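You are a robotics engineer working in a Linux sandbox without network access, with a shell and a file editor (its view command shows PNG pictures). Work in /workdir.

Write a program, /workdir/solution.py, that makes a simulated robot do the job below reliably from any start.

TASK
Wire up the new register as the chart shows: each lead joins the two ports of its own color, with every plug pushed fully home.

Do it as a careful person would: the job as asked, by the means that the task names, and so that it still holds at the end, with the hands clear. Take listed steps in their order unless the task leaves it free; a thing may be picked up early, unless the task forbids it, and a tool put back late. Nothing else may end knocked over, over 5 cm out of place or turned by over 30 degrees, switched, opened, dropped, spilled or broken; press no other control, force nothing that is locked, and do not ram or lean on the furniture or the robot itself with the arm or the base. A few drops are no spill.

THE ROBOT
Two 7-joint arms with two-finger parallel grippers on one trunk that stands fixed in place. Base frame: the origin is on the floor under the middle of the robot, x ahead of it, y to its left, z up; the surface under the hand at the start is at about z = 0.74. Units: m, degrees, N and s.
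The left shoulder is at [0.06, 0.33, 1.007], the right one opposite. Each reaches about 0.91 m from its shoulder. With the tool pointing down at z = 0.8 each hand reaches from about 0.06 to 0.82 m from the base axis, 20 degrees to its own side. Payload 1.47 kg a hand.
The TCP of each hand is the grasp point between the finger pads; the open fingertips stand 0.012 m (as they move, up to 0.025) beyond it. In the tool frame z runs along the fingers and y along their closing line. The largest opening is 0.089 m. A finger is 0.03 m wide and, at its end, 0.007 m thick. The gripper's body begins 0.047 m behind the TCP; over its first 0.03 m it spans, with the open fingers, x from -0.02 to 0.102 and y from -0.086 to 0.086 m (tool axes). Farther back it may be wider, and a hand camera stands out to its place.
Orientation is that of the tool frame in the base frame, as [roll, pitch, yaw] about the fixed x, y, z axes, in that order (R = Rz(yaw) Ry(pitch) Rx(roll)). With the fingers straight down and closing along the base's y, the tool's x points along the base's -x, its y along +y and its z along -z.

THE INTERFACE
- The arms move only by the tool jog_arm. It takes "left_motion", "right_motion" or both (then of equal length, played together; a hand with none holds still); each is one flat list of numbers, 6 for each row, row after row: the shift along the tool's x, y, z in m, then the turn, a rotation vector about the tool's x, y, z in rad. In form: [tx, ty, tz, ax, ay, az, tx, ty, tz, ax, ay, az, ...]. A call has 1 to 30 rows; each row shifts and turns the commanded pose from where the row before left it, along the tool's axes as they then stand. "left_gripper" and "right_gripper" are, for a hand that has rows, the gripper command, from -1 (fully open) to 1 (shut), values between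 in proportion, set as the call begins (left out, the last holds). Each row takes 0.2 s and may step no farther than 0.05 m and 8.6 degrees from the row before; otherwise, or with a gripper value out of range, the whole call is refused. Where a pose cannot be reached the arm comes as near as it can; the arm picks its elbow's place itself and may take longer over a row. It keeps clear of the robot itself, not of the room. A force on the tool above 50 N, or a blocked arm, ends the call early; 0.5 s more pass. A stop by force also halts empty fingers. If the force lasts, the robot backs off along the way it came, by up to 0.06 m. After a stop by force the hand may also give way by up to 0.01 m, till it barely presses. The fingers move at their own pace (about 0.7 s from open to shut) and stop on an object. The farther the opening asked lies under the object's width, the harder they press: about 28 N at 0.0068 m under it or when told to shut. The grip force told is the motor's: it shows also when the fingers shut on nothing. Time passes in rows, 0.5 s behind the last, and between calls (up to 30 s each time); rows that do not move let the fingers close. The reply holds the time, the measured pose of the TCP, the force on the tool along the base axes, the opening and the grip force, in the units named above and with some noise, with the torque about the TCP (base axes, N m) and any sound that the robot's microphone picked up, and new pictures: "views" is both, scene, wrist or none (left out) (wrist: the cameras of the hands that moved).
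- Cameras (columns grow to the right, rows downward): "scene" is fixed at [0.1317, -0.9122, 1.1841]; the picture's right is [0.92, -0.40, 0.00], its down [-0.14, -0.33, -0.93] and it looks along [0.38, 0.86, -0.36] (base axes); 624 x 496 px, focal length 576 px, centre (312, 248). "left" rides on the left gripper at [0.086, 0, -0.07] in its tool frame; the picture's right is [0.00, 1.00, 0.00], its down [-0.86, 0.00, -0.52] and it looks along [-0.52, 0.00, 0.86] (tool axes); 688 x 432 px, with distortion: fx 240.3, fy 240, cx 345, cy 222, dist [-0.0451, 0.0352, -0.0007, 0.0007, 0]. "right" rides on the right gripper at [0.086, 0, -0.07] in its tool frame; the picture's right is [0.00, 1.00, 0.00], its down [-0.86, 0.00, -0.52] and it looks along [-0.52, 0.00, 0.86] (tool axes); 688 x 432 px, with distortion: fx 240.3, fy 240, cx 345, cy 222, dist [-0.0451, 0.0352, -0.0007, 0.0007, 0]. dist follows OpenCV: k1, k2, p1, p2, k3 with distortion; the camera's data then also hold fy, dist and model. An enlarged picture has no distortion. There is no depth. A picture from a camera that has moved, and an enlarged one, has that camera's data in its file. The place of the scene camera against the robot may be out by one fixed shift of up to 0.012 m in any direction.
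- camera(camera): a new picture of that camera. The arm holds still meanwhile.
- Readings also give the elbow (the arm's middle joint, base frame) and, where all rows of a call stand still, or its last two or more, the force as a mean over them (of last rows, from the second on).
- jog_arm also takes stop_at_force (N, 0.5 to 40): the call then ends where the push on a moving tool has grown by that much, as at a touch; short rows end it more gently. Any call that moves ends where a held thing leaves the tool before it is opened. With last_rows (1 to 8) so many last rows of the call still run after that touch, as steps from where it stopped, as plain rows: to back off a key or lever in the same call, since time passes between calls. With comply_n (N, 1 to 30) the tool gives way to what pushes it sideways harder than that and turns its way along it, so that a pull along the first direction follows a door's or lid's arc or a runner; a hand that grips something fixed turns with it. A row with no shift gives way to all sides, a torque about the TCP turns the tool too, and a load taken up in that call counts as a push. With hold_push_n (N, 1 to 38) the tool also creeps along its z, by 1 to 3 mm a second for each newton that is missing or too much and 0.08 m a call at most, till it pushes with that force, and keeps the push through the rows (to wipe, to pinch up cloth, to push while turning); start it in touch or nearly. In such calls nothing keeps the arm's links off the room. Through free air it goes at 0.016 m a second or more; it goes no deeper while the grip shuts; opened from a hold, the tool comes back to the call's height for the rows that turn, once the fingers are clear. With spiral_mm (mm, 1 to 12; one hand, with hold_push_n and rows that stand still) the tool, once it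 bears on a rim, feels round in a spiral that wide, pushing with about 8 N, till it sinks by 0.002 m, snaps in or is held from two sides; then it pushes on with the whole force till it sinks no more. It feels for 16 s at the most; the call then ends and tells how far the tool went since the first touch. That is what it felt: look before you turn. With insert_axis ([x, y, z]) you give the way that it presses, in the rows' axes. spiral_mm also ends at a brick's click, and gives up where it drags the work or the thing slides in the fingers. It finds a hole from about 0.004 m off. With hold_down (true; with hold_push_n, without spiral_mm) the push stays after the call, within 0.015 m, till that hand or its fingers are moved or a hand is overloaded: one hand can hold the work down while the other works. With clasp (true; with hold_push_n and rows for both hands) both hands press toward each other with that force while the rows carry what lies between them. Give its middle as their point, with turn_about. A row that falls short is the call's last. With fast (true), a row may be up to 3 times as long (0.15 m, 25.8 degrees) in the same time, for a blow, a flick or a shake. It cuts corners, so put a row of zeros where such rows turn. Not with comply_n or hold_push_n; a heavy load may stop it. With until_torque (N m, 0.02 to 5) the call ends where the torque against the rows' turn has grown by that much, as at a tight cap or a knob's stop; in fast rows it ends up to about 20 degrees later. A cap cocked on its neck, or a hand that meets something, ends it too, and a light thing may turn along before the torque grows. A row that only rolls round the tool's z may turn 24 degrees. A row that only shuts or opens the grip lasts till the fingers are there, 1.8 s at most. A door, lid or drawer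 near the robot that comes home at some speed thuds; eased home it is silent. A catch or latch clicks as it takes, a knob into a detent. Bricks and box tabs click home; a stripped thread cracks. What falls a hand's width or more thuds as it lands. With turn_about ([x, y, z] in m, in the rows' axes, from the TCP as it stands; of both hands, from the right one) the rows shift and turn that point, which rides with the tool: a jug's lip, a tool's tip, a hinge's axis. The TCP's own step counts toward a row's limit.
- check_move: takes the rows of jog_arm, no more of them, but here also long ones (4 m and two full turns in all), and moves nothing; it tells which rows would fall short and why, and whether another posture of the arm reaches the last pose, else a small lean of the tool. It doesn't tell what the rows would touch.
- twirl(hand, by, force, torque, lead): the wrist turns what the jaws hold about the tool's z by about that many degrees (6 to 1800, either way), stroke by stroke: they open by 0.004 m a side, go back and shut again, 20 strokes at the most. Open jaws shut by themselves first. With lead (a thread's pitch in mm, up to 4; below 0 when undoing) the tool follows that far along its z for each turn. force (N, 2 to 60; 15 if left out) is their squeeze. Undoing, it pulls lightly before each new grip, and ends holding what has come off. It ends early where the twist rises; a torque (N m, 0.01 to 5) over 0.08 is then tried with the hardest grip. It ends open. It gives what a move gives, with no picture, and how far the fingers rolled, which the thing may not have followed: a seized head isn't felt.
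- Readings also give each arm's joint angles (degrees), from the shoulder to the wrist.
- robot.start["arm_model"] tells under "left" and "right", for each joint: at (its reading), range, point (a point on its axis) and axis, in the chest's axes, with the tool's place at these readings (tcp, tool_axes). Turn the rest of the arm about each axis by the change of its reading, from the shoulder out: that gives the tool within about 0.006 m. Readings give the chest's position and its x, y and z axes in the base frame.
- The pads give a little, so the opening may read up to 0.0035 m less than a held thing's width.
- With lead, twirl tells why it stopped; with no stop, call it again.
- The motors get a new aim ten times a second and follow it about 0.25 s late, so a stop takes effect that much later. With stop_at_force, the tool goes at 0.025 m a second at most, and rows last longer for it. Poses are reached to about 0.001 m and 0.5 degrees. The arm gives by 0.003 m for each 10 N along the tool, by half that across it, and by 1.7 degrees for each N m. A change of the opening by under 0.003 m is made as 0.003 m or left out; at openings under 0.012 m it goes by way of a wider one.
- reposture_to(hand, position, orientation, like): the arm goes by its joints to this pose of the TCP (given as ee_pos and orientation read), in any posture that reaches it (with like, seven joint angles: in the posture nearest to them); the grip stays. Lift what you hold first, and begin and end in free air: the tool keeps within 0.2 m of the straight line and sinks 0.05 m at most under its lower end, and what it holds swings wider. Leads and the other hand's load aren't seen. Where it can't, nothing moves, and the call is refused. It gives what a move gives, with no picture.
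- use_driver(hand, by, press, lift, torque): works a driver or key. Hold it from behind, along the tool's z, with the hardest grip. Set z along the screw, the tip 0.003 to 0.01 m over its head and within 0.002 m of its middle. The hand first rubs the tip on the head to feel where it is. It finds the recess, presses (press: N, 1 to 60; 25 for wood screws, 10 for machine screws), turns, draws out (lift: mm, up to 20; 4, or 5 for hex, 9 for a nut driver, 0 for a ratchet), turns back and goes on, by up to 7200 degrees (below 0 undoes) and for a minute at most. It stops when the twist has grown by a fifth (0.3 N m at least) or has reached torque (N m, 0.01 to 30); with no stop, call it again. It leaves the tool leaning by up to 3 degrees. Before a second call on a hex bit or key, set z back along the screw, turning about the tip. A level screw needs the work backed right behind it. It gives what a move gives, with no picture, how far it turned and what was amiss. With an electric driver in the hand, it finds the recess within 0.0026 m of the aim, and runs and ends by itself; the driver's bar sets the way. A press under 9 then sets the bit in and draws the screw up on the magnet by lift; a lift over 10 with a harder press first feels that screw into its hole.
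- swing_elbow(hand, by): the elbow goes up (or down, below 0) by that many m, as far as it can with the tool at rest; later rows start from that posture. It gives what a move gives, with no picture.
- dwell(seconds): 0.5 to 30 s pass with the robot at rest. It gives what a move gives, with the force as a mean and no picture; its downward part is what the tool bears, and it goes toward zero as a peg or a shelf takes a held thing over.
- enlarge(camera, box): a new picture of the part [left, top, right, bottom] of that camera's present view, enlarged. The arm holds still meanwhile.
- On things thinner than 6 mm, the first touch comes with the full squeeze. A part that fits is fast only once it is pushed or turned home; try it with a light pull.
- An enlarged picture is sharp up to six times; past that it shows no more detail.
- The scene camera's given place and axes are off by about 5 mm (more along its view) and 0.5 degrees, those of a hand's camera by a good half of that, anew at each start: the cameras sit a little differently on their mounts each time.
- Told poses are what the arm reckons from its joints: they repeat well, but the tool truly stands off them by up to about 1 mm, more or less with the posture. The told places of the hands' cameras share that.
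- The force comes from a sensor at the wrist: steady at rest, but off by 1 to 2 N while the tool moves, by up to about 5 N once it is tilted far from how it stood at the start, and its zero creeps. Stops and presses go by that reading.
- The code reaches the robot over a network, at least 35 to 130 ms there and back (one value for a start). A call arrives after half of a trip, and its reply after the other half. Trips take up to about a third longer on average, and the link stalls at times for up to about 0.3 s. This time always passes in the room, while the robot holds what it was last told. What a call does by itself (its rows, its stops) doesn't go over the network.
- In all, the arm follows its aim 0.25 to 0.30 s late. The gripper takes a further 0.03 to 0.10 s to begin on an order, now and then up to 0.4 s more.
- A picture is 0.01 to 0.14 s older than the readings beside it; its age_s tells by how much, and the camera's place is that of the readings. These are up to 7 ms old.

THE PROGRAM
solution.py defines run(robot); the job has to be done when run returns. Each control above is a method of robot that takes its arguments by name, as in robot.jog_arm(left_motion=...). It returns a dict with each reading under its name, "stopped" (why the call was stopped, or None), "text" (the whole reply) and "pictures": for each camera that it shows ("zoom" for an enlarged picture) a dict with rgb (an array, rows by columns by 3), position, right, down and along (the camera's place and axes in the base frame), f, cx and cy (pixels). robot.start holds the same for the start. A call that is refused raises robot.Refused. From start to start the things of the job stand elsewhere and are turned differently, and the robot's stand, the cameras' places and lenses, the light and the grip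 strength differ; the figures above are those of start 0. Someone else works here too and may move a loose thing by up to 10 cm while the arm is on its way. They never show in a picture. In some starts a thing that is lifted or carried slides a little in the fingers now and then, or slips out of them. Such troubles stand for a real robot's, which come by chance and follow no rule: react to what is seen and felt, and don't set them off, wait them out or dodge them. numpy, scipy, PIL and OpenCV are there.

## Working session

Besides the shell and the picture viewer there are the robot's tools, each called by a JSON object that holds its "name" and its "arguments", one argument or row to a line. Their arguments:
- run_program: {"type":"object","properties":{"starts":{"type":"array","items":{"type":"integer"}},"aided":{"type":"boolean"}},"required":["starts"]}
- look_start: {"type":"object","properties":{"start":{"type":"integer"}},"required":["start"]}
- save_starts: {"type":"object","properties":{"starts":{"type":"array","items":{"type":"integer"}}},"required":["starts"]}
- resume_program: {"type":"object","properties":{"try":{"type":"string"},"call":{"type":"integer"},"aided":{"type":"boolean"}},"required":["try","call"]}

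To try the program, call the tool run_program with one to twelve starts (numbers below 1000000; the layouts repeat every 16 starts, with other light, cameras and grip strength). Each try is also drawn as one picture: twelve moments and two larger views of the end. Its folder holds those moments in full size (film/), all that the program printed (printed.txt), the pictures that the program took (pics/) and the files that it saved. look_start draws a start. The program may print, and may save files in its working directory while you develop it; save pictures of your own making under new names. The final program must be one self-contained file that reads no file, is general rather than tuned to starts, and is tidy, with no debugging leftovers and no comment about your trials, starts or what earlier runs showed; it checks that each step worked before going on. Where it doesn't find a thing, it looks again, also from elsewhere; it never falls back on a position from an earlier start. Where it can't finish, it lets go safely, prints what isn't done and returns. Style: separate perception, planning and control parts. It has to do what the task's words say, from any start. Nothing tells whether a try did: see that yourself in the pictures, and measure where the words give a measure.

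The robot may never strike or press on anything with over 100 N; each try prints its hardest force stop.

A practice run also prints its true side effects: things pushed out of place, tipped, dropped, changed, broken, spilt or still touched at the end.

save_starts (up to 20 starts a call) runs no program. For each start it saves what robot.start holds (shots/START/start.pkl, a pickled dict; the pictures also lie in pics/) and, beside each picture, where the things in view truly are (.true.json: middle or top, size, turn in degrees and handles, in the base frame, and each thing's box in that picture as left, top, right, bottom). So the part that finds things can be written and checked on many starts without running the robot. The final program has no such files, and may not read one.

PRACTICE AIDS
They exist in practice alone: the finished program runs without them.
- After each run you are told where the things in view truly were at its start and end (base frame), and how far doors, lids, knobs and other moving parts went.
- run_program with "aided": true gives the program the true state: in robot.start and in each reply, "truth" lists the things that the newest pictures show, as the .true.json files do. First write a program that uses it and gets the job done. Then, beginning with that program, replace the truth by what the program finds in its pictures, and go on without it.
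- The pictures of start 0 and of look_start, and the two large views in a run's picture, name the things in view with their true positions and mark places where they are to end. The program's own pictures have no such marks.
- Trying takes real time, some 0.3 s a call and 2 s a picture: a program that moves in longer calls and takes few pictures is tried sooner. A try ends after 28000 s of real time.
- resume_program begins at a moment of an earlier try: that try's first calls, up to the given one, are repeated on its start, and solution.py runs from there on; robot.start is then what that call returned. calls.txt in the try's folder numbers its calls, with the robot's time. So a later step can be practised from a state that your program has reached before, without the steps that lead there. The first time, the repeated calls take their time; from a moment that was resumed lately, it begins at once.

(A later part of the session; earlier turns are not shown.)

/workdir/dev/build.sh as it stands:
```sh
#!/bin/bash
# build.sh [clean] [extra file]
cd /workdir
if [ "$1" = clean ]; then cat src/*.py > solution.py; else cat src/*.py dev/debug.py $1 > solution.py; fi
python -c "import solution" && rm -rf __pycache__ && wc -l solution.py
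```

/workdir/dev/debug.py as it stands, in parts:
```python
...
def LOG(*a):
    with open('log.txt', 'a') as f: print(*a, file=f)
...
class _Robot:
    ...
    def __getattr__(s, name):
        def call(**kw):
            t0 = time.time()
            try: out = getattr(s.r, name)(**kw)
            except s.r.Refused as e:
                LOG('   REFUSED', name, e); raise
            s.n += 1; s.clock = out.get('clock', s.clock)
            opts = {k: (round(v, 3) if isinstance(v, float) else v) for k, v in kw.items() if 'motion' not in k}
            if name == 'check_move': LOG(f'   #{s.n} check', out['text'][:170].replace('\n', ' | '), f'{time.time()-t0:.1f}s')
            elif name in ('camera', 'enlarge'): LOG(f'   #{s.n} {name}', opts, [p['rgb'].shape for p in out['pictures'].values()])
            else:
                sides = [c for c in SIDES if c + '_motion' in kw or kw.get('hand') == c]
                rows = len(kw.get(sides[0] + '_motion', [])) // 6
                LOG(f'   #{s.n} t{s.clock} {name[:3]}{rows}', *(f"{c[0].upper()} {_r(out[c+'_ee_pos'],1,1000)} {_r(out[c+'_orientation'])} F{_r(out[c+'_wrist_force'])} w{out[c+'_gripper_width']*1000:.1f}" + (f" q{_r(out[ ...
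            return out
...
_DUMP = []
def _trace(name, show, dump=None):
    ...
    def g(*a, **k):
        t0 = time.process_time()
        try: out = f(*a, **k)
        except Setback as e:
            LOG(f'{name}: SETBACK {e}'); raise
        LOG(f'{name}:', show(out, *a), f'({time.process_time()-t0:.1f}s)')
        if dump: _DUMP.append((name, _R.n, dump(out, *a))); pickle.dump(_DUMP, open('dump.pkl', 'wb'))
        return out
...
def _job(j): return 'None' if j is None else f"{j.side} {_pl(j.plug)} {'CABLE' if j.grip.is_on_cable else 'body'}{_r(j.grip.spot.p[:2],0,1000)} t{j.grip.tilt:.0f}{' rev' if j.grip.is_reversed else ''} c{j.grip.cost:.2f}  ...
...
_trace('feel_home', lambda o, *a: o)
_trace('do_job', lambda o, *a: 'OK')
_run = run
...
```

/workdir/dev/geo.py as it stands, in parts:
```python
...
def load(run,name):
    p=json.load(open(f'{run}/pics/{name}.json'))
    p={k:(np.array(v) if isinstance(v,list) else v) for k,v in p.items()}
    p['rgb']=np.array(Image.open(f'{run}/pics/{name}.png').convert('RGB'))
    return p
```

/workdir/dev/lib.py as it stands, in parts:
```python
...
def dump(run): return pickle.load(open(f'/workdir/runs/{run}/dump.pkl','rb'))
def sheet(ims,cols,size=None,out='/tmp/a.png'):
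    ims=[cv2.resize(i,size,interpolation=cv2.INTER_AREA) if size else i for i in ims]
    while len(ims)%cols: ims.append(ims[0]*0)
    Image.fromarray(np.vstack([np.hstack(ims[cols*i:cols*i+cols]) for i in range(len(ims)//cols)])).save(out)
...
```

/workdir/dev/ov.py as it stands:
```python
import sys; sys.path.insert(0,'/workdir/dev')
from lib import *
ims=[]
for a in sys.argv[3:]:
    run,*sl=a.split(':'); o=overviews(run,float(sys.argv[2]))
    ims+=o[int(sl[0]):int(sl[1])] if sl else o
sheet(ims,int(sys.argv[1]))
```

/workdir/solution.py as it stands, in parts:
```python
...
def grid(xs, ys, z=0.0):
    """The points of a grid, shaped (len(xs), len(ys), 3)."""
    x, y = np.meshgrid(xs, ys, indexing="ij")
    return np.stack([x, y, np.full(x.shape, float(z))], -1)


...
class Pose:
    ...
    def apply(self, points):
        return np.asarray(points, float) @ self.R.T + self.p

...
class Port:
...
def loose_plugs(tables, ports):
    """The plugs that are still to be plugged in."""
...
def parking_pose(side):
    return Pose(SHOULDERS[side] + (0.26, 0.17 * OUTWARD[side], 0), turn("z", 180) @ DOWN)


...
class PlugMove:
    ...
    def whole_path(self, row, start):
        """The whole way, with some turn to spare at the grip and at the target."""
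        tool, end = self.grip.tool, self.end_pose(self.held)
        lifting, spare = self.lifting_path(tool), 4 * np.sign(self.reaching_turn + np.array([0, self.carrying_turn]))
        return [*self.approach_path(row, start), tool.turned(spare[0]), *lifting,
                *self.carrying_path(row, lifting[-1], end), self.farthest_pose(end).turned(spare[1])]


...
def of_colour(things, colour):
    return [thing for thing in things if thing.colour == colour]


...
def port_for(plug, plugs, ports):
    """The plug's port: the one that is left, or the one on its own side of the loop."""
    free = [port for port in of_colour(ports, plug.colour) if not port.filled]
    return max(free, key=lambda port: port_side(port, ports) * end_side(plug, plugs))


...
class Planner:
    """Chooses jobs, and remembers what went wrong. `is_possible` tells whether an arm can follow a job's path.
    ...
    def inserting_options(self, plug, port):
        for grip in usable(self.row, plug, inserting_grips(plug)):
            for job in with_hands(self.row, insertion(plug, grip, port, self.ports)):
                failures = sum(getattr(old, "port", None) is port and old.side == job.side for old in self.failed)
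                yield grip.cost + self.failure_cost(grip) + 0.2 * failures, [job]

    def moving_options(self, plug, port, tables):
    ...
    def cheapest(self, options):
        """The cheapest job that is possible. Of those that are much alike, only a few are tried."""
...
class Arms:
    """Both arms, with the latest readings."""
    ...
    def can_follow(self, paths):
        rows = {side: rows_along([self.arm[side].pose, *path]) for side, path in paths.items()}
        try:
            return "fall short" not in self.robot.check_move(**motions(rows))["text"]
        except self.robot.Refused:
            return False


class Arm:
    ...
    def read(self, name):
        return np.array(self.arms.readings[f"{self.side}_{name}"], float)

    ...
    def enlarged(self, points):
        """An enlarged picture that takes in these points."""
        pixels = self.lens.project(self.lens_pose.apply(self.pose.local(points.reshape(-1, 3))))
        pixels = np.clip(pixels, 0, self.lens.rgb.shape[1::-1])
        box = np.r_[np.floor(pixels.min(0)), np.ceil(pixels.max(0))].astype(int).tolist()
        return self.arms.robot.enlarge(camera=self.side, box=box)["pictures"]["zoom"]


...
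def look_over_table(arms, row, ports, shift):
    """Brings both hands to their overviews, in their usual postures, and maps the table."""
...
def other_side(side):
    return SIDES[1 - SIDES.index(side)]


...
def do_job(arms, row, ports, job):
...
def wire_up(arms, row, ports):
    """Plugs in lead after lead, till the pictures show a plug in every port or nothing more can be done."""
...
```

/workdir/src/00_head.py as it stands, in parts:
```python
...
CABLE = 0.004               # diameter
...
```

{"name": "run_program", "arguments": {
  "starts": [15,3,4,1],
  "aided": true
}}

```text
start 15: the program ran to its end; ended at 331 s after 132 calls; force stops 0; side effects: none; picture: runs/019_start15/film.png
truly, at the start (base frame, m): white lead middle [0.419, 0.14, 0.743]; white plug middle [0.442, -0.027, 0.746], turned -166.0 degrees; white plug middle [0.467, 0.035, 0.746], turned -166.0 degrees; blue lead middle [0.519, -0.421, 0.743]; blue plug middle [0.504, -0.253, 0.745], turned -1.0 degrees; blue plug middle [0.542, -0.308, 0.745], turned -1.0 degrees; red lead middle [0.346, 0.054, 0.743]; red plug middle [0.332, -0.114, 0.745], turned -179.0 degrees; red plug middle [0.37, -0.059, 0.745], turned -179.0 degrees; green lead middle [0.415, -0.338, 0.743]; green plug middle [0.398, -0.17, 0.745], turned -12.0 degrees; green plug middle [0.425, -0.23, 0.745], turned -12.0 degrees; orange lead middle [0.534, 0.018, 0.743]; orange plug middle [0.525, -0.152, 0.747], turned -177.0 degrees; orange plug middle [0.562, -0.096, 0.747], turned -177.0 degrees; yellow lead middle [0.371, -0.399, 0.743]
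truly, at the end (base frame, m): white lead middle [0.452, 0.409, 0.743]; white plug middle [0.43, 0.238, 0.746], turned 177.0 degrees; white plug middle [0.455, 0.3, 0.746], turned -178.0 degrees; blue lead middle [0.476, 0.0, 0.743]; blue plug middle [0.505, -0.176, 0.745], turned -179.0 degrees; blue plug middle [0.427, -0.101, 0.745], turned 177.0 degrees; red lead middle [0.379, 0.41, 0.743]; red plug middle [0.353, 0.239, 0.745], turned -178.0 degrees; red plug middle [0.398, 0.3, 0.745], turned 175.0 degrees; green lead middle [0.447, -0.657, 0.743]; green plug middle [0.447, -0.495, 0.745], turned -17.0 degrees; green plug middle [0.472, -0.542, 0.745], turned -21.0 degrees; orange lead middle [0.432, 0.036, 0.745]; orange plug middle [0.469, -0.136, 0.747], turned -169.0 degrees; orange plug middle [0.531, -0.036, 0.747], turned -138.0 degrees; yellow lead middle [0.361, -0.699, 0.743]
orange lead: a finger came down on something; looking again.
Not done: the red, green, blue, orange, yellow, white lead(s).
clock 331.4 calls 132

start 3: the program ran to its end; ended at 358 s after 133 calls; force stops 0; side effects: none; picture: runs/019_start3/film.png
truly, at the start (base frame, m): white lead middle [0.584, 0.041, 0.743]; white plug middle [0.507, -0.111, 0.746], turned 164.0 degrees; white plug middle [0.553, -0.065, 0.747], turned 150.0 degrees; blue lead middle [0.634, -0.375, 0.743]; blue plug middle [0.579, -0.218, 0.745], turned 20.0 degrees; blue plug middle [0.634, -0.256, 0.745], turned 20.0 degrees; red lead middle [0.41, 0.041, 0.742]; red plug middle [0.437, -0.125, 0.745], turned -165.0 degrees; red plug middle [0.461, -0.063, 0.745], turned -165.0 degrees; green lead middle [0.515, -0.47, 0.743]; green plug middle [0.51, -0.302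, 0.745], turned -4.0 degrees; green plug middle [0.545, -0.358, 0.745], turned -4.0 degrees; orange lead middle [0.562, 0.092, 0.745]; orange plug middle [0.62, -0.065, 0.747], turned -150.0 degrees; orange plug middle [0.632, -0.006, 0.747], turned -157.0 degrees; yellow lead middle [0.451, -0.43, 0.743]
truly, at the end (base frame, m): white lead middle [0.597, 0.241, 0.743]; white plug middle [0.549, 0.118, 0.746], turned -163.0 degrees; white plug middle [0.605, 0.096, 0.746], turned 172.0 degrees; blue lead middle [0.47, -0.046, 0.743]; blue plug middle [0.54, -0.206, 0.745], turned -142.0 degrees; blue plug middle [0.412, -0.152, 0.745], turned 179.0 degrees; red lead middle [0.489, 0.363, 0.742]; red plug middle [0.482, 0.197, 0.745], turned 177.0 degrees; red plug middle [0.5, 0.248, 0.745], turned -176.0 degrees; green lead middle [0.515, -0.726, 0.743]; green plug middle [0.494, -0.549, 0.745], turned -3.0 degrees; green plug middle [0.541, -0.625, 0.745], turned 7.0 degrees; orange lead middle [0.586, -0.314, 0.759]; orange plug middle [0.556, -0.057, 0.748], turned -11.0 degrees; orange plug middle [0.685, -0.515, 0.776], turned -90.0 degrees; yellow plug middle [0.424, -0.578, 0.747], turned 8.0 degrees
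orange lead: the plug lies on its side; looking again.
Not done: the red, green, blue, orange, yellow, white lead(s).
clock 357.5 calls 133

start 4: the program ran to its end; ended at 337 s after 138 calls; force stops 0; side effects: blue till lead a on the floor; blue till lead b on the floor; picture: runs/019_start4/film.png
truly, at the start (base frame, m): white lead middle [0.348, 0.159, 0.753]; white plug middle [0.43, 0.02, 0.746], turned -85.0 degrees; white plug middle [0.429, 0.075, 0.746], turned 102.0 degrees; blue lead middle [0.458, -0.337, 0.743]; blue plug middle [0.496, -0.173, 0.745], turned -18.0 degrees; blue plug middle [0.515, -0.236, 0.745], turned -20.0 degrees; red lead middle [0.269, 0.195, 0.724]; red plug middle [0.346, 0.033, 0.745], turned -155.0 degrees; red plug middle [0.334, 0.138, 0.746], turned -162.0 degrees; green lead middle [0.401, -0.342, 0.743]; green plug middle [0.372, -0.176, 0.745], turned 4.0 degrees; green plug middle [0.415, -0.227, 0.745], turned 3.0 degrees; orange lead middle [0.48, 0.094, 0.743]; orange plug middle [0.501, -0.076, 0.747], turned -167.0 degrees; orange plug middle [0.527, -0.014, 0.747], turned -167.0 degrees; yellow lead middle [0.282, -0.411, 0.736]
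truly, at the end (base frame, m): white lead middle [0.426, 0.39, 0.755]; white plug middle [0.446, 0.256, 0.746], turned -9.0 degrees; white plug middle [0.485, 0.329, 0.748], turned -166.0 degrees; red lead middle [0.376, 0.465, 0.743]; red plug middle [0.36, 0.293, 0.745], turned -176.0 degrees; red plug middle [0.403, 0.357, 0.746], turned 179.0 degrees; green lead middle [0.471, -0.641, 0.749]; green plug middle [0.461, -0.472, 0.749], turned 74.0 degrees; green plug middle [0.474, -0.53, 0.749], turned 45.0 degrees; orange lead middle [0.457, -0.183, 0.747]; orange plug middle [0.573, -0.124, 0.747], turned -34.0 degrees; orange plug middle [0.585, -0.166, 0.775], turned -90.0 degrees; yellow lead middle [0.386, -0.647, 0.743]; yellow plug middle [0.383, -0.473, 0.747], turned -1.0 degrees; wiring chart middle [0.897, -0.05, 0.873], turned -91.0 degrees
green lead: a finger came down on something; looking again.
orange lead: a finger came down on something; looking again.
Not done: the red, green, blue, orange, yellow, white lead(s).
clock 336.9 calls 138

start 1: the program ran to its end; ended at 333 s after 141 calls; force stops 0; side effects: none; picture: runs/019_start1/film.png
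truly, at the start (base frame, m): white lead middle [0.457, 0.227, 0.743]; white plug middle [0.429, 0.061, 0.746], turned 177.0 degrees; white plug middle [0.471, 0.112, 0.746], turned 177.0 degrees; blue lead middle [0.455, -0.395, 0.743]; blue plug middle [0.541, -0.253, 0.745], turned -37.0 degrees; blue plug middle [0.542, -0.316, 0.745], turned -38.0 degrees; red lead middle [0.363, 0.145, 0.743]; red plug middle [0.334, -0.021, 0.745], turned 176.0 degrees; red plug middle [0.377, 0.03, 0.745], turned 176.0 degrees; green lead middle [0.538, -0.255, 0.745]; green plug middle [0.478, -0.102, 0.745], turned 21.0 degrees; green plug middle [0.534, -0.138, 0.745], turned 21.0 degrees; orange lead middle [0.52, 0.154, 0.743]; orange plug middle [0.509, -0.016, 0.747], turned -178.0 degrees; orange plug middle [0.546, 0.039, 0.747], turned -178.0 degrees; yellow lead middle [0.373, -0.365, 0.744]
truly, at the end (base frame, m): white lead middle [0.46, 0.461, 0.743]; white plug middle [0.449, 0.301, 0.746], turned 169.0 degrees; white plug middle [0.48, 0.34, 0.746], turned -174.0 degrees; blue lead middle [0.341, -0.061, 0.744]; blue plug middle [0.36, -0.247, 0.745], turned 4.0 degrees; blue plug middle [0.358, -0.129, 0.749], turned -10.0 degrees; red lead middle [0.371, 0.458, 0.743]; red plug middle [0.344, 0.288, 0.745], turned -178.0 degrees; red plug middle [0.392, 0.347, 0.745], turned 176.0 degrees; green lead middle [0.479, -0.642, 0.744]; green plug middle [0.556, -0.51, 0.745], turned -12.0 degrees; orange lead middle [0.466, -0.251, 0.748]; orange plug middle [0.585, -0.415, 0.776], turned -90.0 degrees; orange plug middle [0.542, -0.043, 0.747], turned -31.0 degrees; yellow lead middle [0.317, -0.55, 0.664]; yellow plug middle [0.414, -0.41, 0.748],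 turned -51.0 degrees
blue lead: a finger came down on something; looking again.
Not done: the red, green, blue, orange, yellow, white lead(s).
clock 333.3 calls 141
```

```bash
cd /workdir; cat > dev/sum.sh <<'E'
#!/bin/bash
# one line a job
for r in "$@"; do echo "== $r: $(tail -2 /workdir/runs/$r/printed.txt | tr '\n' ' ')"; grep -E "^choose_job|^do_job|^Trace|Error" /workdir/runs/$r/log.txt | sed -E 's/^choose_job: (l|r)[a-z]+ ([a-z]+)\[[^]]*\]h-?[0-9]+([A-Z]*) (CABLE|body)[^c]*c([0-9.]+) -> ([A-Za-z]{3}).*/\1.\2\3:\4\5>\6/; s/:body[0-9.]*>Ins//; s/CABLE/C/; s/^do_job: OK.*/;/; s/^do_job: SETBACK (.{0,26}).*/!\1;/' | tr -d '\n' | sed 's/;/; /g'; echo; done
E
chmod +x dev/sum.sh; dev/sum.sh 019_start15 019_start3 019_start4 019_start1; python dev/ov.py 4 0.37 019_start15:0:8 019_start3:0:8 019_start4:0:8 019_start1:0:8
```

```text
== 019_start15: Not done: the red, green, blue, orange, yellow, white lead(s). clock 331.4 calls 132 
l.white:C0.10>Tow; r.blue:C0.00>Tow; l.red:C0.10>Tow; r.yellowSIDE:C0.00>Tow; r.green:C0.00>Tow; r.orange!a finger came down on some; r.orange:C0.36>Plu; l.orange:C1.08>Plu; 
== 019_start3: Not done: the red, green, blue, orange, yellow, white lead(s). clock 357.5 calls 133 
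r.green:C0.00>Tow; l.red:C0.10>Tow; r.blue:C0.00>Tow; r.yellowSIDE:C0.00>Tow; l.white:C0.10>Tow; l.orange:body0.88>Plu; r.orange; r.orange!the plug lies on its side; 
== 019_start4: Not done: the red, green, blue, orange, yellow, white lead(s). clock 336.9 calls 138 
r.yellowSIDE:C1.40>Tow; l.white:C1.70>Tow; r.blue:C0.00>Tow; l.red:C0.20>Tow; r.green:C0.65>Tow!a finger came down on some; r.green:C0.10>Tow; r.orange; r.orange:C0.48>Plu!a finger came down on some; 
== 019_start1: Not done: the red, green, blue, orange, yellow, white lead(s). clock 333.3 calls 141 
l.white:C0.10>Tow; l.red:C0.00>Tow; r.yellowSIDE:C0.10>Tow; r.green:C0.10>Tow; r.blue:C2.36>Tow!a finger came down on some; r.blue:C1.40>Tow; r.yellow:C0.50>Tow; r.orange; 
```

View /tmp/a.png

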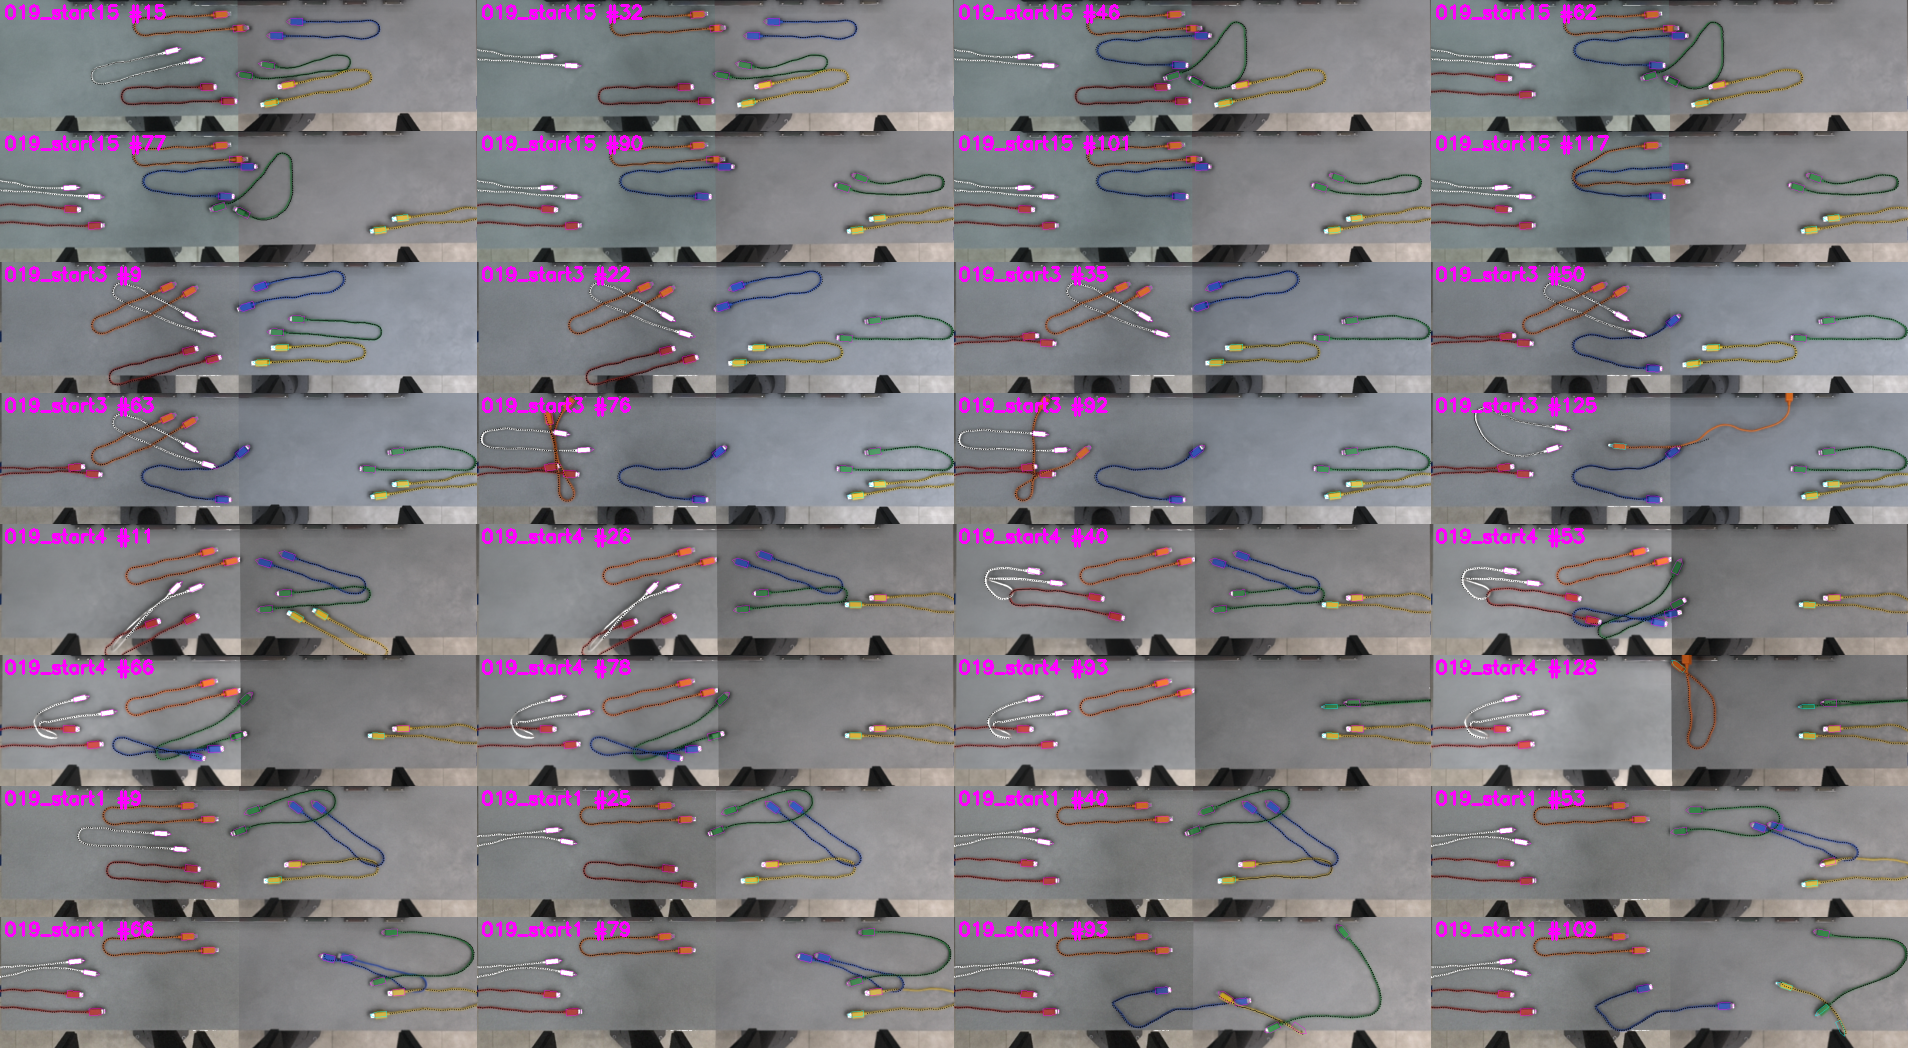

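```bash
cd /workdir; cp -r src old/src_v5; cat > dev/res.py <<'E'
"""res.py run call [extra.py] : builds solution.py so that it goes on from that call of an earlier try."""
import sys, pickle, base64, subprocess, numpy as np
run, call = sys.argv[1], int(sys.argv[2])
D = pickle.load(open(f'/workdir/runs/{run}/dump.pkl', 'rb'))
S = [d for k, n, d in D if k == 'survey'][0]
filled = [d for k, n, d in D if k == 'loose_plugs' and n <= call + 3][-1]['filled']
st = pickle.load(open('/workdir/shots/0/start.pkl', 'rb'))
st = {k: v for k, v in st.items() if k not in ('text', 'truth')}
st['pictures'] = {c: {k: v for k, v in p.items() if k != 'rgb'} for c, p in st['pictures'].items()}
easy = ([d for k, n, d in D if k == 'easy'] or [{}])[0]
blob = base64.b64encode(pickle.dumps((S, filled, st, easy))).decode()
open('/tmp/resume.py', 'w').write(f'''
import base64
def _resume(robot):
    S, filled, st, easy = pickle.loads(base64.b64decode("{blob}"))
    for p in st['pictures'].values(): p['rgb'] = np.zeros((432, 688, 3), 'u1')
    now, robot.start = robot.start, st
    arms = Arms(robot); arms.readings = robot.dwell(seconds=0.5)
    for c, m in arms.arm.items(): m.shift, m.gains = S['cal'][c]; m.easy_posture = easy.get(c)
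    row = Pose(*S['row']); ports = [Port(c, Pose(p, R), f) for (c, p, R), f in zip(S['ports'], filled)]
    _DUMP.append(('survey', 0, S)); _DUMP.append(('easy', 0, easy))
    return arms, row, ports
def _run(robot):
    arms, row, ports = _resume(robot)
    wire_up(arms, row, ports)
    print('open ports', [p.colour for p in ports if not p.filled])
''' + (open(sys.argv[3]).read() if len(sys.argv) > 3 else ''))
subprocess.run(['/workdir/dev/build.sh', '/tmp/resume.py'])
E
python - <<'E'
s=open('/workdir/dev/debug.py').read()
s=s.replace("_trace('do_job',","_trace('look_over_table', lambda o, *a: '', lambda o, arms, *a: {c: m.easy_posture for c, m in arms.arm.items()})\n_trace('do_job',")
s=s.replace("_DUMP.append((name, _R.n,","_DUMP.append(('easy' if name == 'look_over_table' else name, _R.n,")
open('/workdir/dev/debug.py','w').write(s)
E
cat > /tmp/e4.py <<'E'

def _run(robot):
    arms, row, ports = _resume(robot)
    def is_possible(job):
        idle = other_side(job.side)
        return arms.can_follow({job.side: job.whole_path(row, arms.arm[job.side].pose), idle: [parking_pose(idle)]})
    P = Planner(row, ports, is_possible)
    for step in range(5):
        tables = look_over_table(arms, row, ports, (0, 0))
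        plugs = loose_plugs(tables, ports)
        own = of_colour(plugs, 'orange')
        if not own: break
        plug = own[0]; port = port_for(plug, plugs, ports)
        plug.on_side = step == 0 or bool(P.on_their_sides)
        P.on_their_sides = []
        job = P.cheapest(P.moving_options(plug, port, tables) if plug.on_side else P.inserting_options(plug, port))
        LOG('choose_job:', _job(job))
        try: do_job(arms, row, ports, job)
        except Setback as e:
            if isinstance(e, LiesOnItsSide): P.on_their_sides.append(plug)
        arm = arms.arm[job.side]
        arm.enlarged(job.target.apply(grid((-0.04, 0.05), (-0.04, 0.04))))
E
python dev/res.py 019_start3 133 /tmp/e4.py; tail -3 runs/019_start3/calls.txt
```

```text
1873 solution.py
131 354.3 s jog_arm
132 355.5 s jog_arm
133 357.5 s jog_arm
```

{"name": "resume_program", "arguments": {
  "try": "019_start3",
  "call": 133,
  "aided": true
}}

```text
start 3: the program ran to its end; ended at 359 s after 1 calls; force stops 0; side effects: none; picture: runs/020_start3/film.png
truly, at the start (base frame, m): white lead middle [0.584, 0.041, 0.743]; white plug middle [0.507, -0.111, 0.746], turned 164.0 degrees; white plug middle [0.553, -0.065, 0.747], turned 150.0 degrees; blue lead middle [0.634, -0.375, 0.743]; blue plug middle [0.579, -0.218, 0.745], turned 20.0 degrees; blue plug middle [0.634, -0.256, 0.745], turned 20.0 degrees; red lead middle [0.41, 0.041, 0.742]; red plug middle [0.437, -0.125, 0.745], turned -165.0 degrees; red plug middle [0.461, -0.063, 0.745], turned -165.0 degrees; green lead middle [0.515, -0.47, 0.743]; green plug middle [0.51, -0.302, 0.745], turned -4.0 degrees; green plug middle [0.545, -0.358, 0.745], turned -4.0 degrees; orange lead middle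 [0.562, 0.092, 0.745]; orange plug middle [0.62, -0.065, 0.747], turned -150.0 degrees; orange plug middle [0.632, -0.006, 0.747], turned -157.0 degrees; yellow lead middle [0.451, -0.43, 0.743]
truly, at the end (base frame, m): white lead middle [0.597, 0.241, 0.743]; white plug middle [0.549, 0.118, 0.746], turned -163.0 degrees; white plug middle [0.605, 0.096, 0.746], turned 172.0 degrees; blue lead middle [0.47, -0.046, 0.743]; blue plug middle [0.54, -0.206, 0.745], turned -142.0 degrees; blue plug middle [0.412, -0.152, 0.745], turned 179.0 degrees; red lead middle [0.489, 0.363, 0.742]; red plug middle [0.482, 0.197, 0.745], turned 177.0 degrees; red plug middle [0.5, 0.248, 0.745], turned -176.0 degrees; green lead middle [0.515, -0.726, 0.743]; green plug middle [0.494, -0.549, 0.745], turned -3.0 degrees; green plug middle [0.541, -0.625, 0.745], turned 7.0 degrees; orange lead middle [0.586, -0.314, 0.759]; orange plug middle [0.556, -0.057, 0.748], turned -11.0 degrees; orange plug middle [0.685, -0.515, 0.776], turned -90.0 degrees; yellow lead middle [0.454, -0.748, 0.743]
Traceback (most recent call last):
  File "solution.py", line 1833, in run
    try: _run(_R)
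         ~~~~^^^^
  File "solution.py", line 1854, in _run
    arms, row, ports = _resume(robot)
                       ~~~~~~~^^^^^^^
  File "solution.py", line 1843, in _resume
    arms = Arms(robot); arms.readings = robot.dwell(seconds=0.5)
                                        ~~~~~~~~~~~^^^^^^^^^^^^^
  File "solution.py", line 1796, in call
    rows = len(kw.get(sides[0] + '_motion', [])) // 6
                      ~~~~~^^^
IndexError: list index out of range

clock 358.6 calls 1
```

```bash
cd /workdir; sed -i "s/if c + '_motion' in kw or kw.get('hand') == c\]/if c + '_motion' in kw or kw.get('hand') == c] or list(SIDES)/" dev/debug.py; python dev/res.py 019_start3 133 /tmp/e4.py
```

```text
1873 solution.py
```

{"name": "resume_program", "arguments": {
  "try": "019_start3",
  "call": 133,
  "aided": true
}}

```text
start 3: the program ran to its end; ended at 452 s after 58 calls; force stops 0; side effects: none; picture: runs/021_start3/film.png
truly, at the start (base frame, m): white lead middle [0.584, 0.041, 0.743]; white plug middle [0.507, -0.111, 0.746], turned 164.0 degrees; white plug middle [0.553, -0.065, 0.747], turned 150.0 degrees; blue lead middle [0.634, -0.375, 0.743]; blue plug middle [0.579, -0.218, 0.745], turned 20.0 degrees; blue plug middle [0.634, -0.256, 0.745], turned 20.0 degrees; red lead middle [0.41, 0.041, 0.742]; red plug middle [0.437, -0.125, 0.745], turned -165.0 degrees; red plug middle [0.461, -0.063, 0.745], turned -165.0 degrees; green lead middle [0.515, -0.47, 0.743]; green plug middle [0.51, -0.302, 0.745], turned -4.0 degrees; green plug middle [0.545, -0.358, 0.745], turned -4.0 degrees; orange lead middle [0.562, 0.092, 0.745]; orange plug middle [0.62, -0.065, 0.747], turned -150.0 degrees; orange plug middle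 [0.632, -0.006, 0.747], turned -157.0 degrees; yellow lead middle [0.451, -0.43, 0.743]
truly, at the end (base frame, m): white lead middle [0.597, 0.241, 0.743]; white plug middle [0.549, 0.118, 0.746], turned -163.0 degrees; white plug middle [0.605, 0.096, 0.746], turned 172.0 degrees; blue lead middle [0.47, -0.046, 0.743]; blue plug middle [0.54, -0.206, 0.745], turned -142.0 degrees; blue plug middle [0.412, -0.152, 0.745], turned 179.0 degrees; red lead middle [0.489, 0.363, 0.742]; red plug middle [0.482, 0.197, 0.745], turned 177.0 degrees; red plug middle [0.5, 0.248, 0.745], turned -176.0 degrees; green lead middle [0.515, -0.726, 0.743]; green plug middle [0.494, -0.549, 0.745], turned -3.0 degrees; green plug middle [0.541, -0.625, 0.745], turned 7.0 degrees; orange lead middle [0.584, -0.358, 0.755]; orange plug middle [0.685, -0.266, 0.777], turned -90.0 degrees; orange plug middle [0.685, -0.515, 0.776], turned -90.0 degrees; yellow lead middle [0.454, -0.748, 0.743]
clock 451.9 calls 58
```

```bash
cd /workdir; grep -vE "camera|look_over" runs/021_start3/log.txt | cut -c1-175 | head -60; python - <<'E'
import sys,glob; sys.path.insert(0,'dev')
from lib import *
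fs=sorted(glob.glob('runs/021_start3/pics/*zoom*.png')); print(fs)
sheet([np.array(Image.open(f).convert('RGB'))[:, :] for f in fs],3,(516,324))
E
```

```text
   #1 t358.6 dwe0 L [319.3, 499.7, 1007.6] [-179.9, 0.2, 0.1] F[-0.1, -0.2, 0.1] w88.9 q[-12.0, -35.0, -17.0, 140.0, -10.0, 74.0, -23.0] R [554.0, -69.7, 801.2] [180.0, 5.0, -
   #2 t362.8 jog18 L [502.0, 73.1, 1009.3] [-179.9, -16.0, -0.2] F[-0.6, 0.2, -0.1] w88.9 q[0.0, -4.0, 32.0, 118.0, -8.0, 52.0, 37.0] R [499.4, -466.1, 1009.6] [-179.9, -16.0,
loose_plugs: red[481.0, 199.0]h-93 red[498.0, 251.0]h-83 green[491.0, -551.0]h85 green[539.0, -628.0]h96 blue[537.0, -205.0]h-54 blue[411.0, -151.0]h-93 orange[554.0, -63.0]h8
   #5 check every row is in reach 1.3s
   #6 check every row is in reach 0.2s
   #7 check every row is in reach 0.2s
   #8 check every row is in reach 0.2s
choose_job: right orange[554.0, -63.0]h83SIDE body[554.0, -68.0] t0 c0.00 -> PlugMove [609.0, -153.0]h-0 turns -97 -83 cost 0.12
   #9 t369.5 jog17 L [319.8, 500.5, 1005.2] [179.8, -0.3, 0.0] F[-0.4, -0.1, -0.3] w88.9 q[-15.0, -34.0, -15.0, 140.0, -9.0, 73.0, -25.0] R [555.4, -68.6, 835.7] [179.8, -0.3,
look_at_grip: orange[555.0, -60.0]h83SIDE obs 0.00 moved [3.2, -0.5, 0.0] [0.0, 0.0, 0.2] (0.3s)
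   #11 t370.9 jog1 R [554.7, -64.1, 808.0] [180.0, 0.3, -96.6] F[-0.1, 0.4, 0.4] w26.2   
   #12 t372.9 jog1 R [554.3, -65.2, 773.4] [180.0, -0.2, -96.6] F[0.3, 0.4, 0.5] w26.2 {'stop_at_force': 4.0}  
   #13 t374.1 jog2 R [554.7, -65.3, 773.3] [180.0, -0.2, -96.6] F[0.0, 0.5, 0.3] w14.1 q[54.0, 36.0, -29.0, 105.0, 24.0, 45.0, 109.0] {'right_gripper': 1.0}  
take_hold: w 0.0141 z 0.7733 [-5.0, 0.0, 24.5] [180.0, 0.0, 180.0] (0.0s)
   #14 t377.3 jog2 R [554.5, -65.1, 838.6] [180.0, -0.2, -96.6] F[-0.1, 0.3, 0.0] w14.1 q[57.0, 30.0, -32.0, 104.0, 20.0, 52.0, 112.0] {'stop_at_force': 6.0}  
   #15 t386.1 jog24 R [604.2, -172.1, 777.0] [127.9, 0.1, 179.9] F[-0.1, 0.2, 0.4] w14.1 q[20.0, 42.0, -25.0, 103.0, 78.0, 73.0, 129.0] {'stop_at_force': 6.0}  
   #16 t387.3 jog2 R [604.0, -172.1, 777.1] [127.9, 0.1, 179.4] F[-0.3, 0.3, 0.7] w23.9 q[20.0, 42.0, -25.0, 104.0, 78.0, 72.0, 129.0] {'right_gripper': 0.458}  
   #17 t389.3 jog1 R [603.3, -200.2, 798.0] [127.9, 0.1, 179.4] F[-0.1, 0.4, 0.4] w23.9 {'stop_at_force': 12.0}  
do_job: OK (0.4s)
   #19 t396.0 jog30 L [501.5, 73.3, 1009.1] [180.0, -15.7, 0.1] F[-0.1, -0.2, 0.1] w88.9 q[-2.0, -4.0, 34.0, 118.0, -8.0, 52.0, 37.0] R [503.8, -455.5, 1003.8] [179.7, -16.0, 
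   #20 t396.8 jog1 L [501.5, 73.5, 1009.2] [180.0, -15.7, 0.2] F[-0.6, -0.2, 0.4] w88.9 R [501.5, -466.4, 1009.5] [-179.9, -16.1, 0.1] F[0.1, 0.8, 0.4] w88.9 {'left_gripper': 
loose_plugs: red[481.0, 199.0]h-91 red[498.0, 251.0]h-83 green[491.0, -551.0]h85 green[539.0, -628.0]h96 blue[411.0, -152.0]h-93 blue[537.0, -204.0]h-54 orange[576.0, -111.0]h
   #23 check every row is in reach 0.9s
choose_job: right orange[576.0, -111.0]h54 body[573.0, -115.0] t5 c0.00 -> Insertion [683.0, -267.0]h-0 turns -125 -55 cost 0.57
   #24 t403.8 jog21 L [322.2, 500.3, 1005.7] [-179.9, -0.4, -0.5] F[-0.2, -0.1, 0.4] w88.9 q[-18.0, -34.0, -12.0, 140.0, -7.0, 72.0, -27.0] R [572.5, -117.0, 830.7] [-180.0, 4
look_at_grip: orange[578.0, -110.0]h51 obs 0.00 moved [1.6, -0.2, 0.0] [0.0, 0.0, -3.3] (0.3s)
   #26 t405.0 jog1 R [572.6, -117.1, 802.3] [180.0, 5.3, -128.9] F[0.3, 0.5, 0.7] w26.2   
   #27 t407.0 jog1 R [573.1, -115.4, 766.2] [-179.8, 4.8, -128.9] F[-0.3, 0.4, 0.4] w26.2 {'stop_at_force': 4.0}  
   #28 t408.2 jog2 R [573.2, -115.4, 766.3] [-179.8, 4.9, -128.9] F[-0.1, 0.6, 0.6] w16.7 q[70.0, 47.0, -54.0, 109.0, 55.0, 49.0, 116.0] {'right_gripper': 1.0}  
take_hold: w 0.0167 z 0.7663 [-5.1, -0.0, 19.8] [-180.0, -5.0, -180.0] (0.0s)
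   #29 t411.4 jog2 R [573.3, -115.4, 831.0] [-179.8, 4.8, -128.9] F[-0.1, 0.6, 0.2] w16.7 q[74.0, 42.0, -61.0, 108.0, 48.0, 55.0, 120.0] {'stop_at_force': 6.0}  
   #30 t421.9 jog15 R [646.4, -266.9, 794.7] [179.8, 5.1, -179.9] F[-0.2, 0.6, 0.3] w17.1 q[56.0, 55.0, -63.0, 100.0, 58.0, 58.0, 152.0] {'stop_at_force': 6.0}  
measure_held_plug: [1.1, -0.4, -0.0] [0.0, 0.0, 0.0] (0.0s)
measure_port: [1.4, 0.4, 0.0] [0.0, 0.0, 0.0] at [700.2, -267.1, 775.7] [0.0, 0.0, -0.2] (0.1s)
   #32 t423.1 jog1 R [656.0, -266.7, 794.3] [-179.7, 4.9, 179.7] F[-0.4, 0.6, 0.1] w17.1 {'stop_at_force': 4.0}  
   #33 t423.9 jog1 R [660.7, -265.9, 795.8] [179.8, 5.1, 179.6] F[-0.3, 0.4, 0.1] w17.1 {'stop_at_force': 4.0}  
   #34 t424.7 jog1 R [661.8, -265.7, 795.0] [179.8, 5.1, 179.6] F[-0.3, 0.5, 0.1] w17.1   
   #35 t425.5 jog1 R [663.4, -266.6, 794.4] [179.9, 5.1, 180.0] F[-0.2, 0.8, 0.1] w17.1   
   #36 t426.5 jog1 R [665.1, -267.0, 795.1] [179.9, 5.0, -179.9] F[-0.2, 0.5, 0.1] w17.1   
   #37 t427.3 jog1 R [666.0, -267.2, 795.3] [-179.6, 4.9, 179.7] F[-2.2, 0.5, 2.8] w17.1   
   #38 t428.1 jog1 R [667.2, -266.9, 795.4] [179.9, 4.9, 180.0] F[-2.9, -0.6, 1.7] w17.1   
   #39 t428.9 jog1 R [667.9, -266.9, 795.6] [-180.0, 4.6, 179.9] F[-5.9, -0.3, 2.4] w17.1   
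   #40 t429.7 jog1 R [670.2, -266.7, 795.5] [-179.9, 4.8, 179.8] F[-4.2, 0.5, 1.8] w17.1   
   #41 t430.5 jog1 R [670.6, -266.7, 795.5] [180.0, 4.7, 179.8] F[-9.0, 0.5, 4.3] w17.1   
   #42 t431.3 jog1 R [671.4, -266.5, 795.4] [-180.0, 4.5, 179.7] F[-13.4, 0.1, 4.1] w17.1   
   #43 t432.1 jog1 R [671.9, -266.6, 795.2] [179.8, 4.8, 179.7] F[-15.9, 0.5, 3.5] w17.1   
   #44 t432.9 jog1 R [672.7, -266.6, 795.4] [179.9, 4.7, 179.6] F[-19.0, 0.8, 4.5] w17.1   
   #45 t433.7 jog1 R [673.6, -266.5, 795.2] [180.0, 4.6, 179.5] F[-23.1, 0.4, 5.6] w16.7   
   #46 t434.5 jog1 R [676.5, -266.4, 794.7] [179.9, 5.1, 179.9] F[-17.0, 0.4, 1.5] w16.7  snap 
   #47 t435.3 jog1 R [677.3, -266.7, 794.6] [179.9, 5.1, 179.9] F[-23.0, 0.4, 3.2] w16.7   
   #48 t436.1 jog1 R [677.1, -266.7, 794.3] [179.9, 5.8, -180.0] F[3.1, 0.2, -6.6] w16.7   
   #49 t436.9 jog1 R [677.1, -266.7, 794.3] [179.9, 5.8, -180.0] F[-1.4, 0.8, -5.7] w16.7   
   #50 t437.7 jog1 R [677.1, -266.8, 794.3] [179.9, 5.8, -180.0] F[-3.6, 1.2, -4.8] w16.7   
   #51 t438.5 jog1 R [677.1, -266.8, 794.2] [179.9, 5.9, 180.0] F[-1.4, 0.8, -3.7] w16.7   
push_home: True orange tip [14.2, -0.1, -0.2] (0.0s)
   #52 t440.6 jog2 R [677.1, -266.8, 794.2] [179.9, 5.9, 180.0] F[0.0, 0.4, 0.4] w27.0 q[51.0, 57.0, -61.0, 93.0, 58.0, 59.0, 154.0] {'right_gripper': 0.4}  
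   #53 t442.6 jog1 R [672.5, -266.8, 829.7] [179.9, 6.0, 180.0] F[-0.2, 0.4, 0.4] w27.0 {'stop_at_force': 12.0}  
do_job: OK (0.5s)
   #55 t449.2 jog29 L [502.7, 73.9, 1008.9] [180.0, -15.8, 0.1] F[-0.1, 0.0, -0.4] w88.9 q[-6.0, -4.0, 38.0, 118.0, -8.0, 52.0, 37.0] R [499.8, -466.4, 1008.9] [179.5, -16.2, 
   #56 t451.9 rep0 R [499.5, -466.7, 1009.0] [180.0, -16.0, 0.0] F[-0.2, 0.4, 0.4] w88.5 q[37.0, -23.0, -51.0, 129.0, -18.0, 52.0, -4.0] {'hand': 'right', 'position': [0.49970
['runs/021_start3/pics/168_zoom.png', 'runs/021_start3/pics/177_zoom.png', 'runs/021_start3/pics/185_zoom.png', 'runs/021_start3/pics/192_zoom.png', 'runs/021_start3/pics/215_zoom.png']
```

View /tmp/a.png

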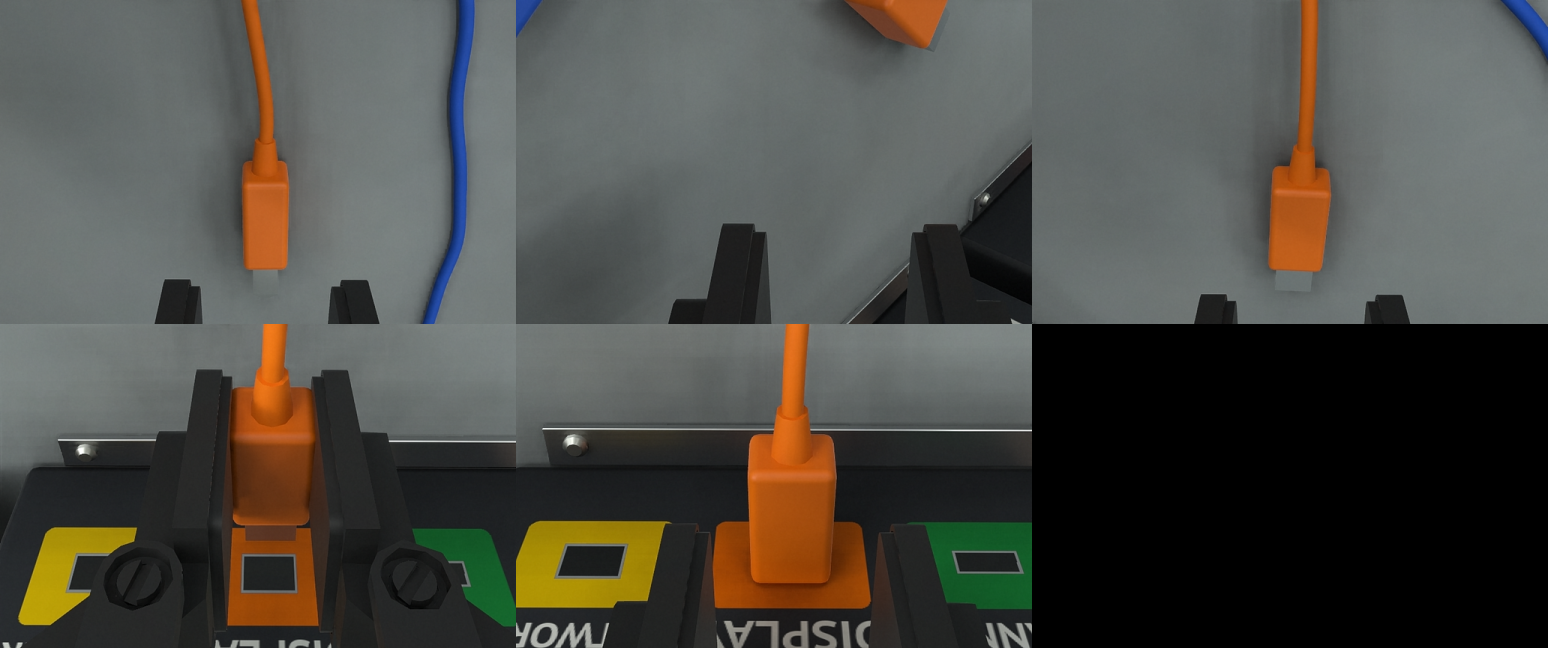

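```bash
cd /workdir; (cat /tmp/e4.py; echo "ROLL = -52") > /tmp/e5.py; python dev/res.py 019_start3 133 /tmp/e5.py
```

```text
1874 solution.py
```

{"name": "resume_program", "arguments": {
  "try": "019_start3",
  "call": 133,
  "aided": true
}}

```text
start 3: the program ran to its end; ended at 453 s after 56 calls; force stops 0; side effects: none; picture: runs/022_start3/film.png
truly, at the start (base frame, m): white lead middle [0.584, 0.041, 0.743]; white plug middle [0.507, -0.111, 0.746], turned 164.0 degrees; white plug middle [0.553, -0.065, 0.747], turned 150.0 degrees; blue lead middle [0.634, -0.375, 0.743]; blue plug middle [0.579, -0.218, 0.745], turned 20.0 degrees; blue plug middle [0.634, -0.256, 0.745], turned 20.0 degrees; red lead middle [0.41, 0.041, 0.742]; red plug middle [0.437, -0.125, 0.745], turned -165.0 degrees; red plug middle [0.461, -0.063, 0.745], turned -165.0 degrees; green lead middle [0.515, -0.47, 0.743]; green plug middle [0.51, -0.302, 0.745], turned -4.0 degrees; green plug middle [0.545, -0.358, 0.745], turned -4.0 degrees; orange lead middle [0.562, 0.092, 0.745]; orange plug middle [0.62, -0.065, 0.747], turned -150.0 degrees; orange plug middle [0.632, -0.006, 0.747], turned -157.0 degrees; yellow lead middle [0.451, -0.43, 0.743]
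truly, at the end (base frame, m): white lead middle [0.597, 0.241, 0.743]; white plug middle [0.549, 0.118, 0.746], turned -163.0 degrees; white plug middle [0.605, 0.096, 0.746], turned 172.0 degrees; blue lead middle [0.47, -0.046, 0.743]; blue plug middle [0.54, -0.206, 0.745], turned -142.0 degrees; blue plug middle [0.412, -0.152, 0.745], turned 179.0 degrees; red lead middle [0.489, 0.363, 0.742]; red plug middle [0.482, 0.197, 0.745], turned 177.0 degrees; red plug middle [0.5, 0.248, 0.745], turned -176.0 degrees; green lead middle [0.515, -0.726, 0.743]; green plug middle [0.494, -0.549, 0.745], turned -3.0 degrees; green plug middle [0.541, -0.625, 0.745], turned 7.0 degrees; orange lead middle [0.559, -0.388, 0.762]; orange plug middle [0.685, -0.266, 0.776], turned 90.0 degrees; orange plug middle [0.685, -0.515, 0.776], turned -91.0 degrees; yellow lead middle [0.454, -0.748, 0.743]
clock 453.0 calls 56
```

```bash
cd /workdir; grep -E "choose|take_hold|push_home|feel_home|do_job|snap" runs/022_start3/log.txt | cut -c1-175
```

```text
choose_job: left orange[554.0, -63.0]h83SIDE body[554.0, -68.0] t0 c0.00 -> PlugMove [609.0, -153.0]h-0 turns -96 -84 cost 0.10
take_hold: w 0.0141 z 0.772 [-5.0, 0.0, 24.5] [180.0, 0.0, 180.0] (0.0s)
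do_job: OK (0.3s)
choose_job: right orange[598.0, -136.0]h30 body[594.0, -138.0] t5 c0.00 -> Insertion [683.0, -267.0]h-0 turns 210 -30 cost 0.39
take_hold: w 0.0167 z 0.7665 [-4.5, -0.0, 20.0] [-180.0, -5.0, -180.0] (0.0s)
   #45 t437.5 jog1 R [676.1, -266.6, 795.5] [179.9, 4.8, 179.7] F[-12.9, 0.1, 2.6] w16.7  snap 
push_home: True orange tip [12.8, 0.4, 0.3] (0.0s)
do_job: OK (0.4s)
```

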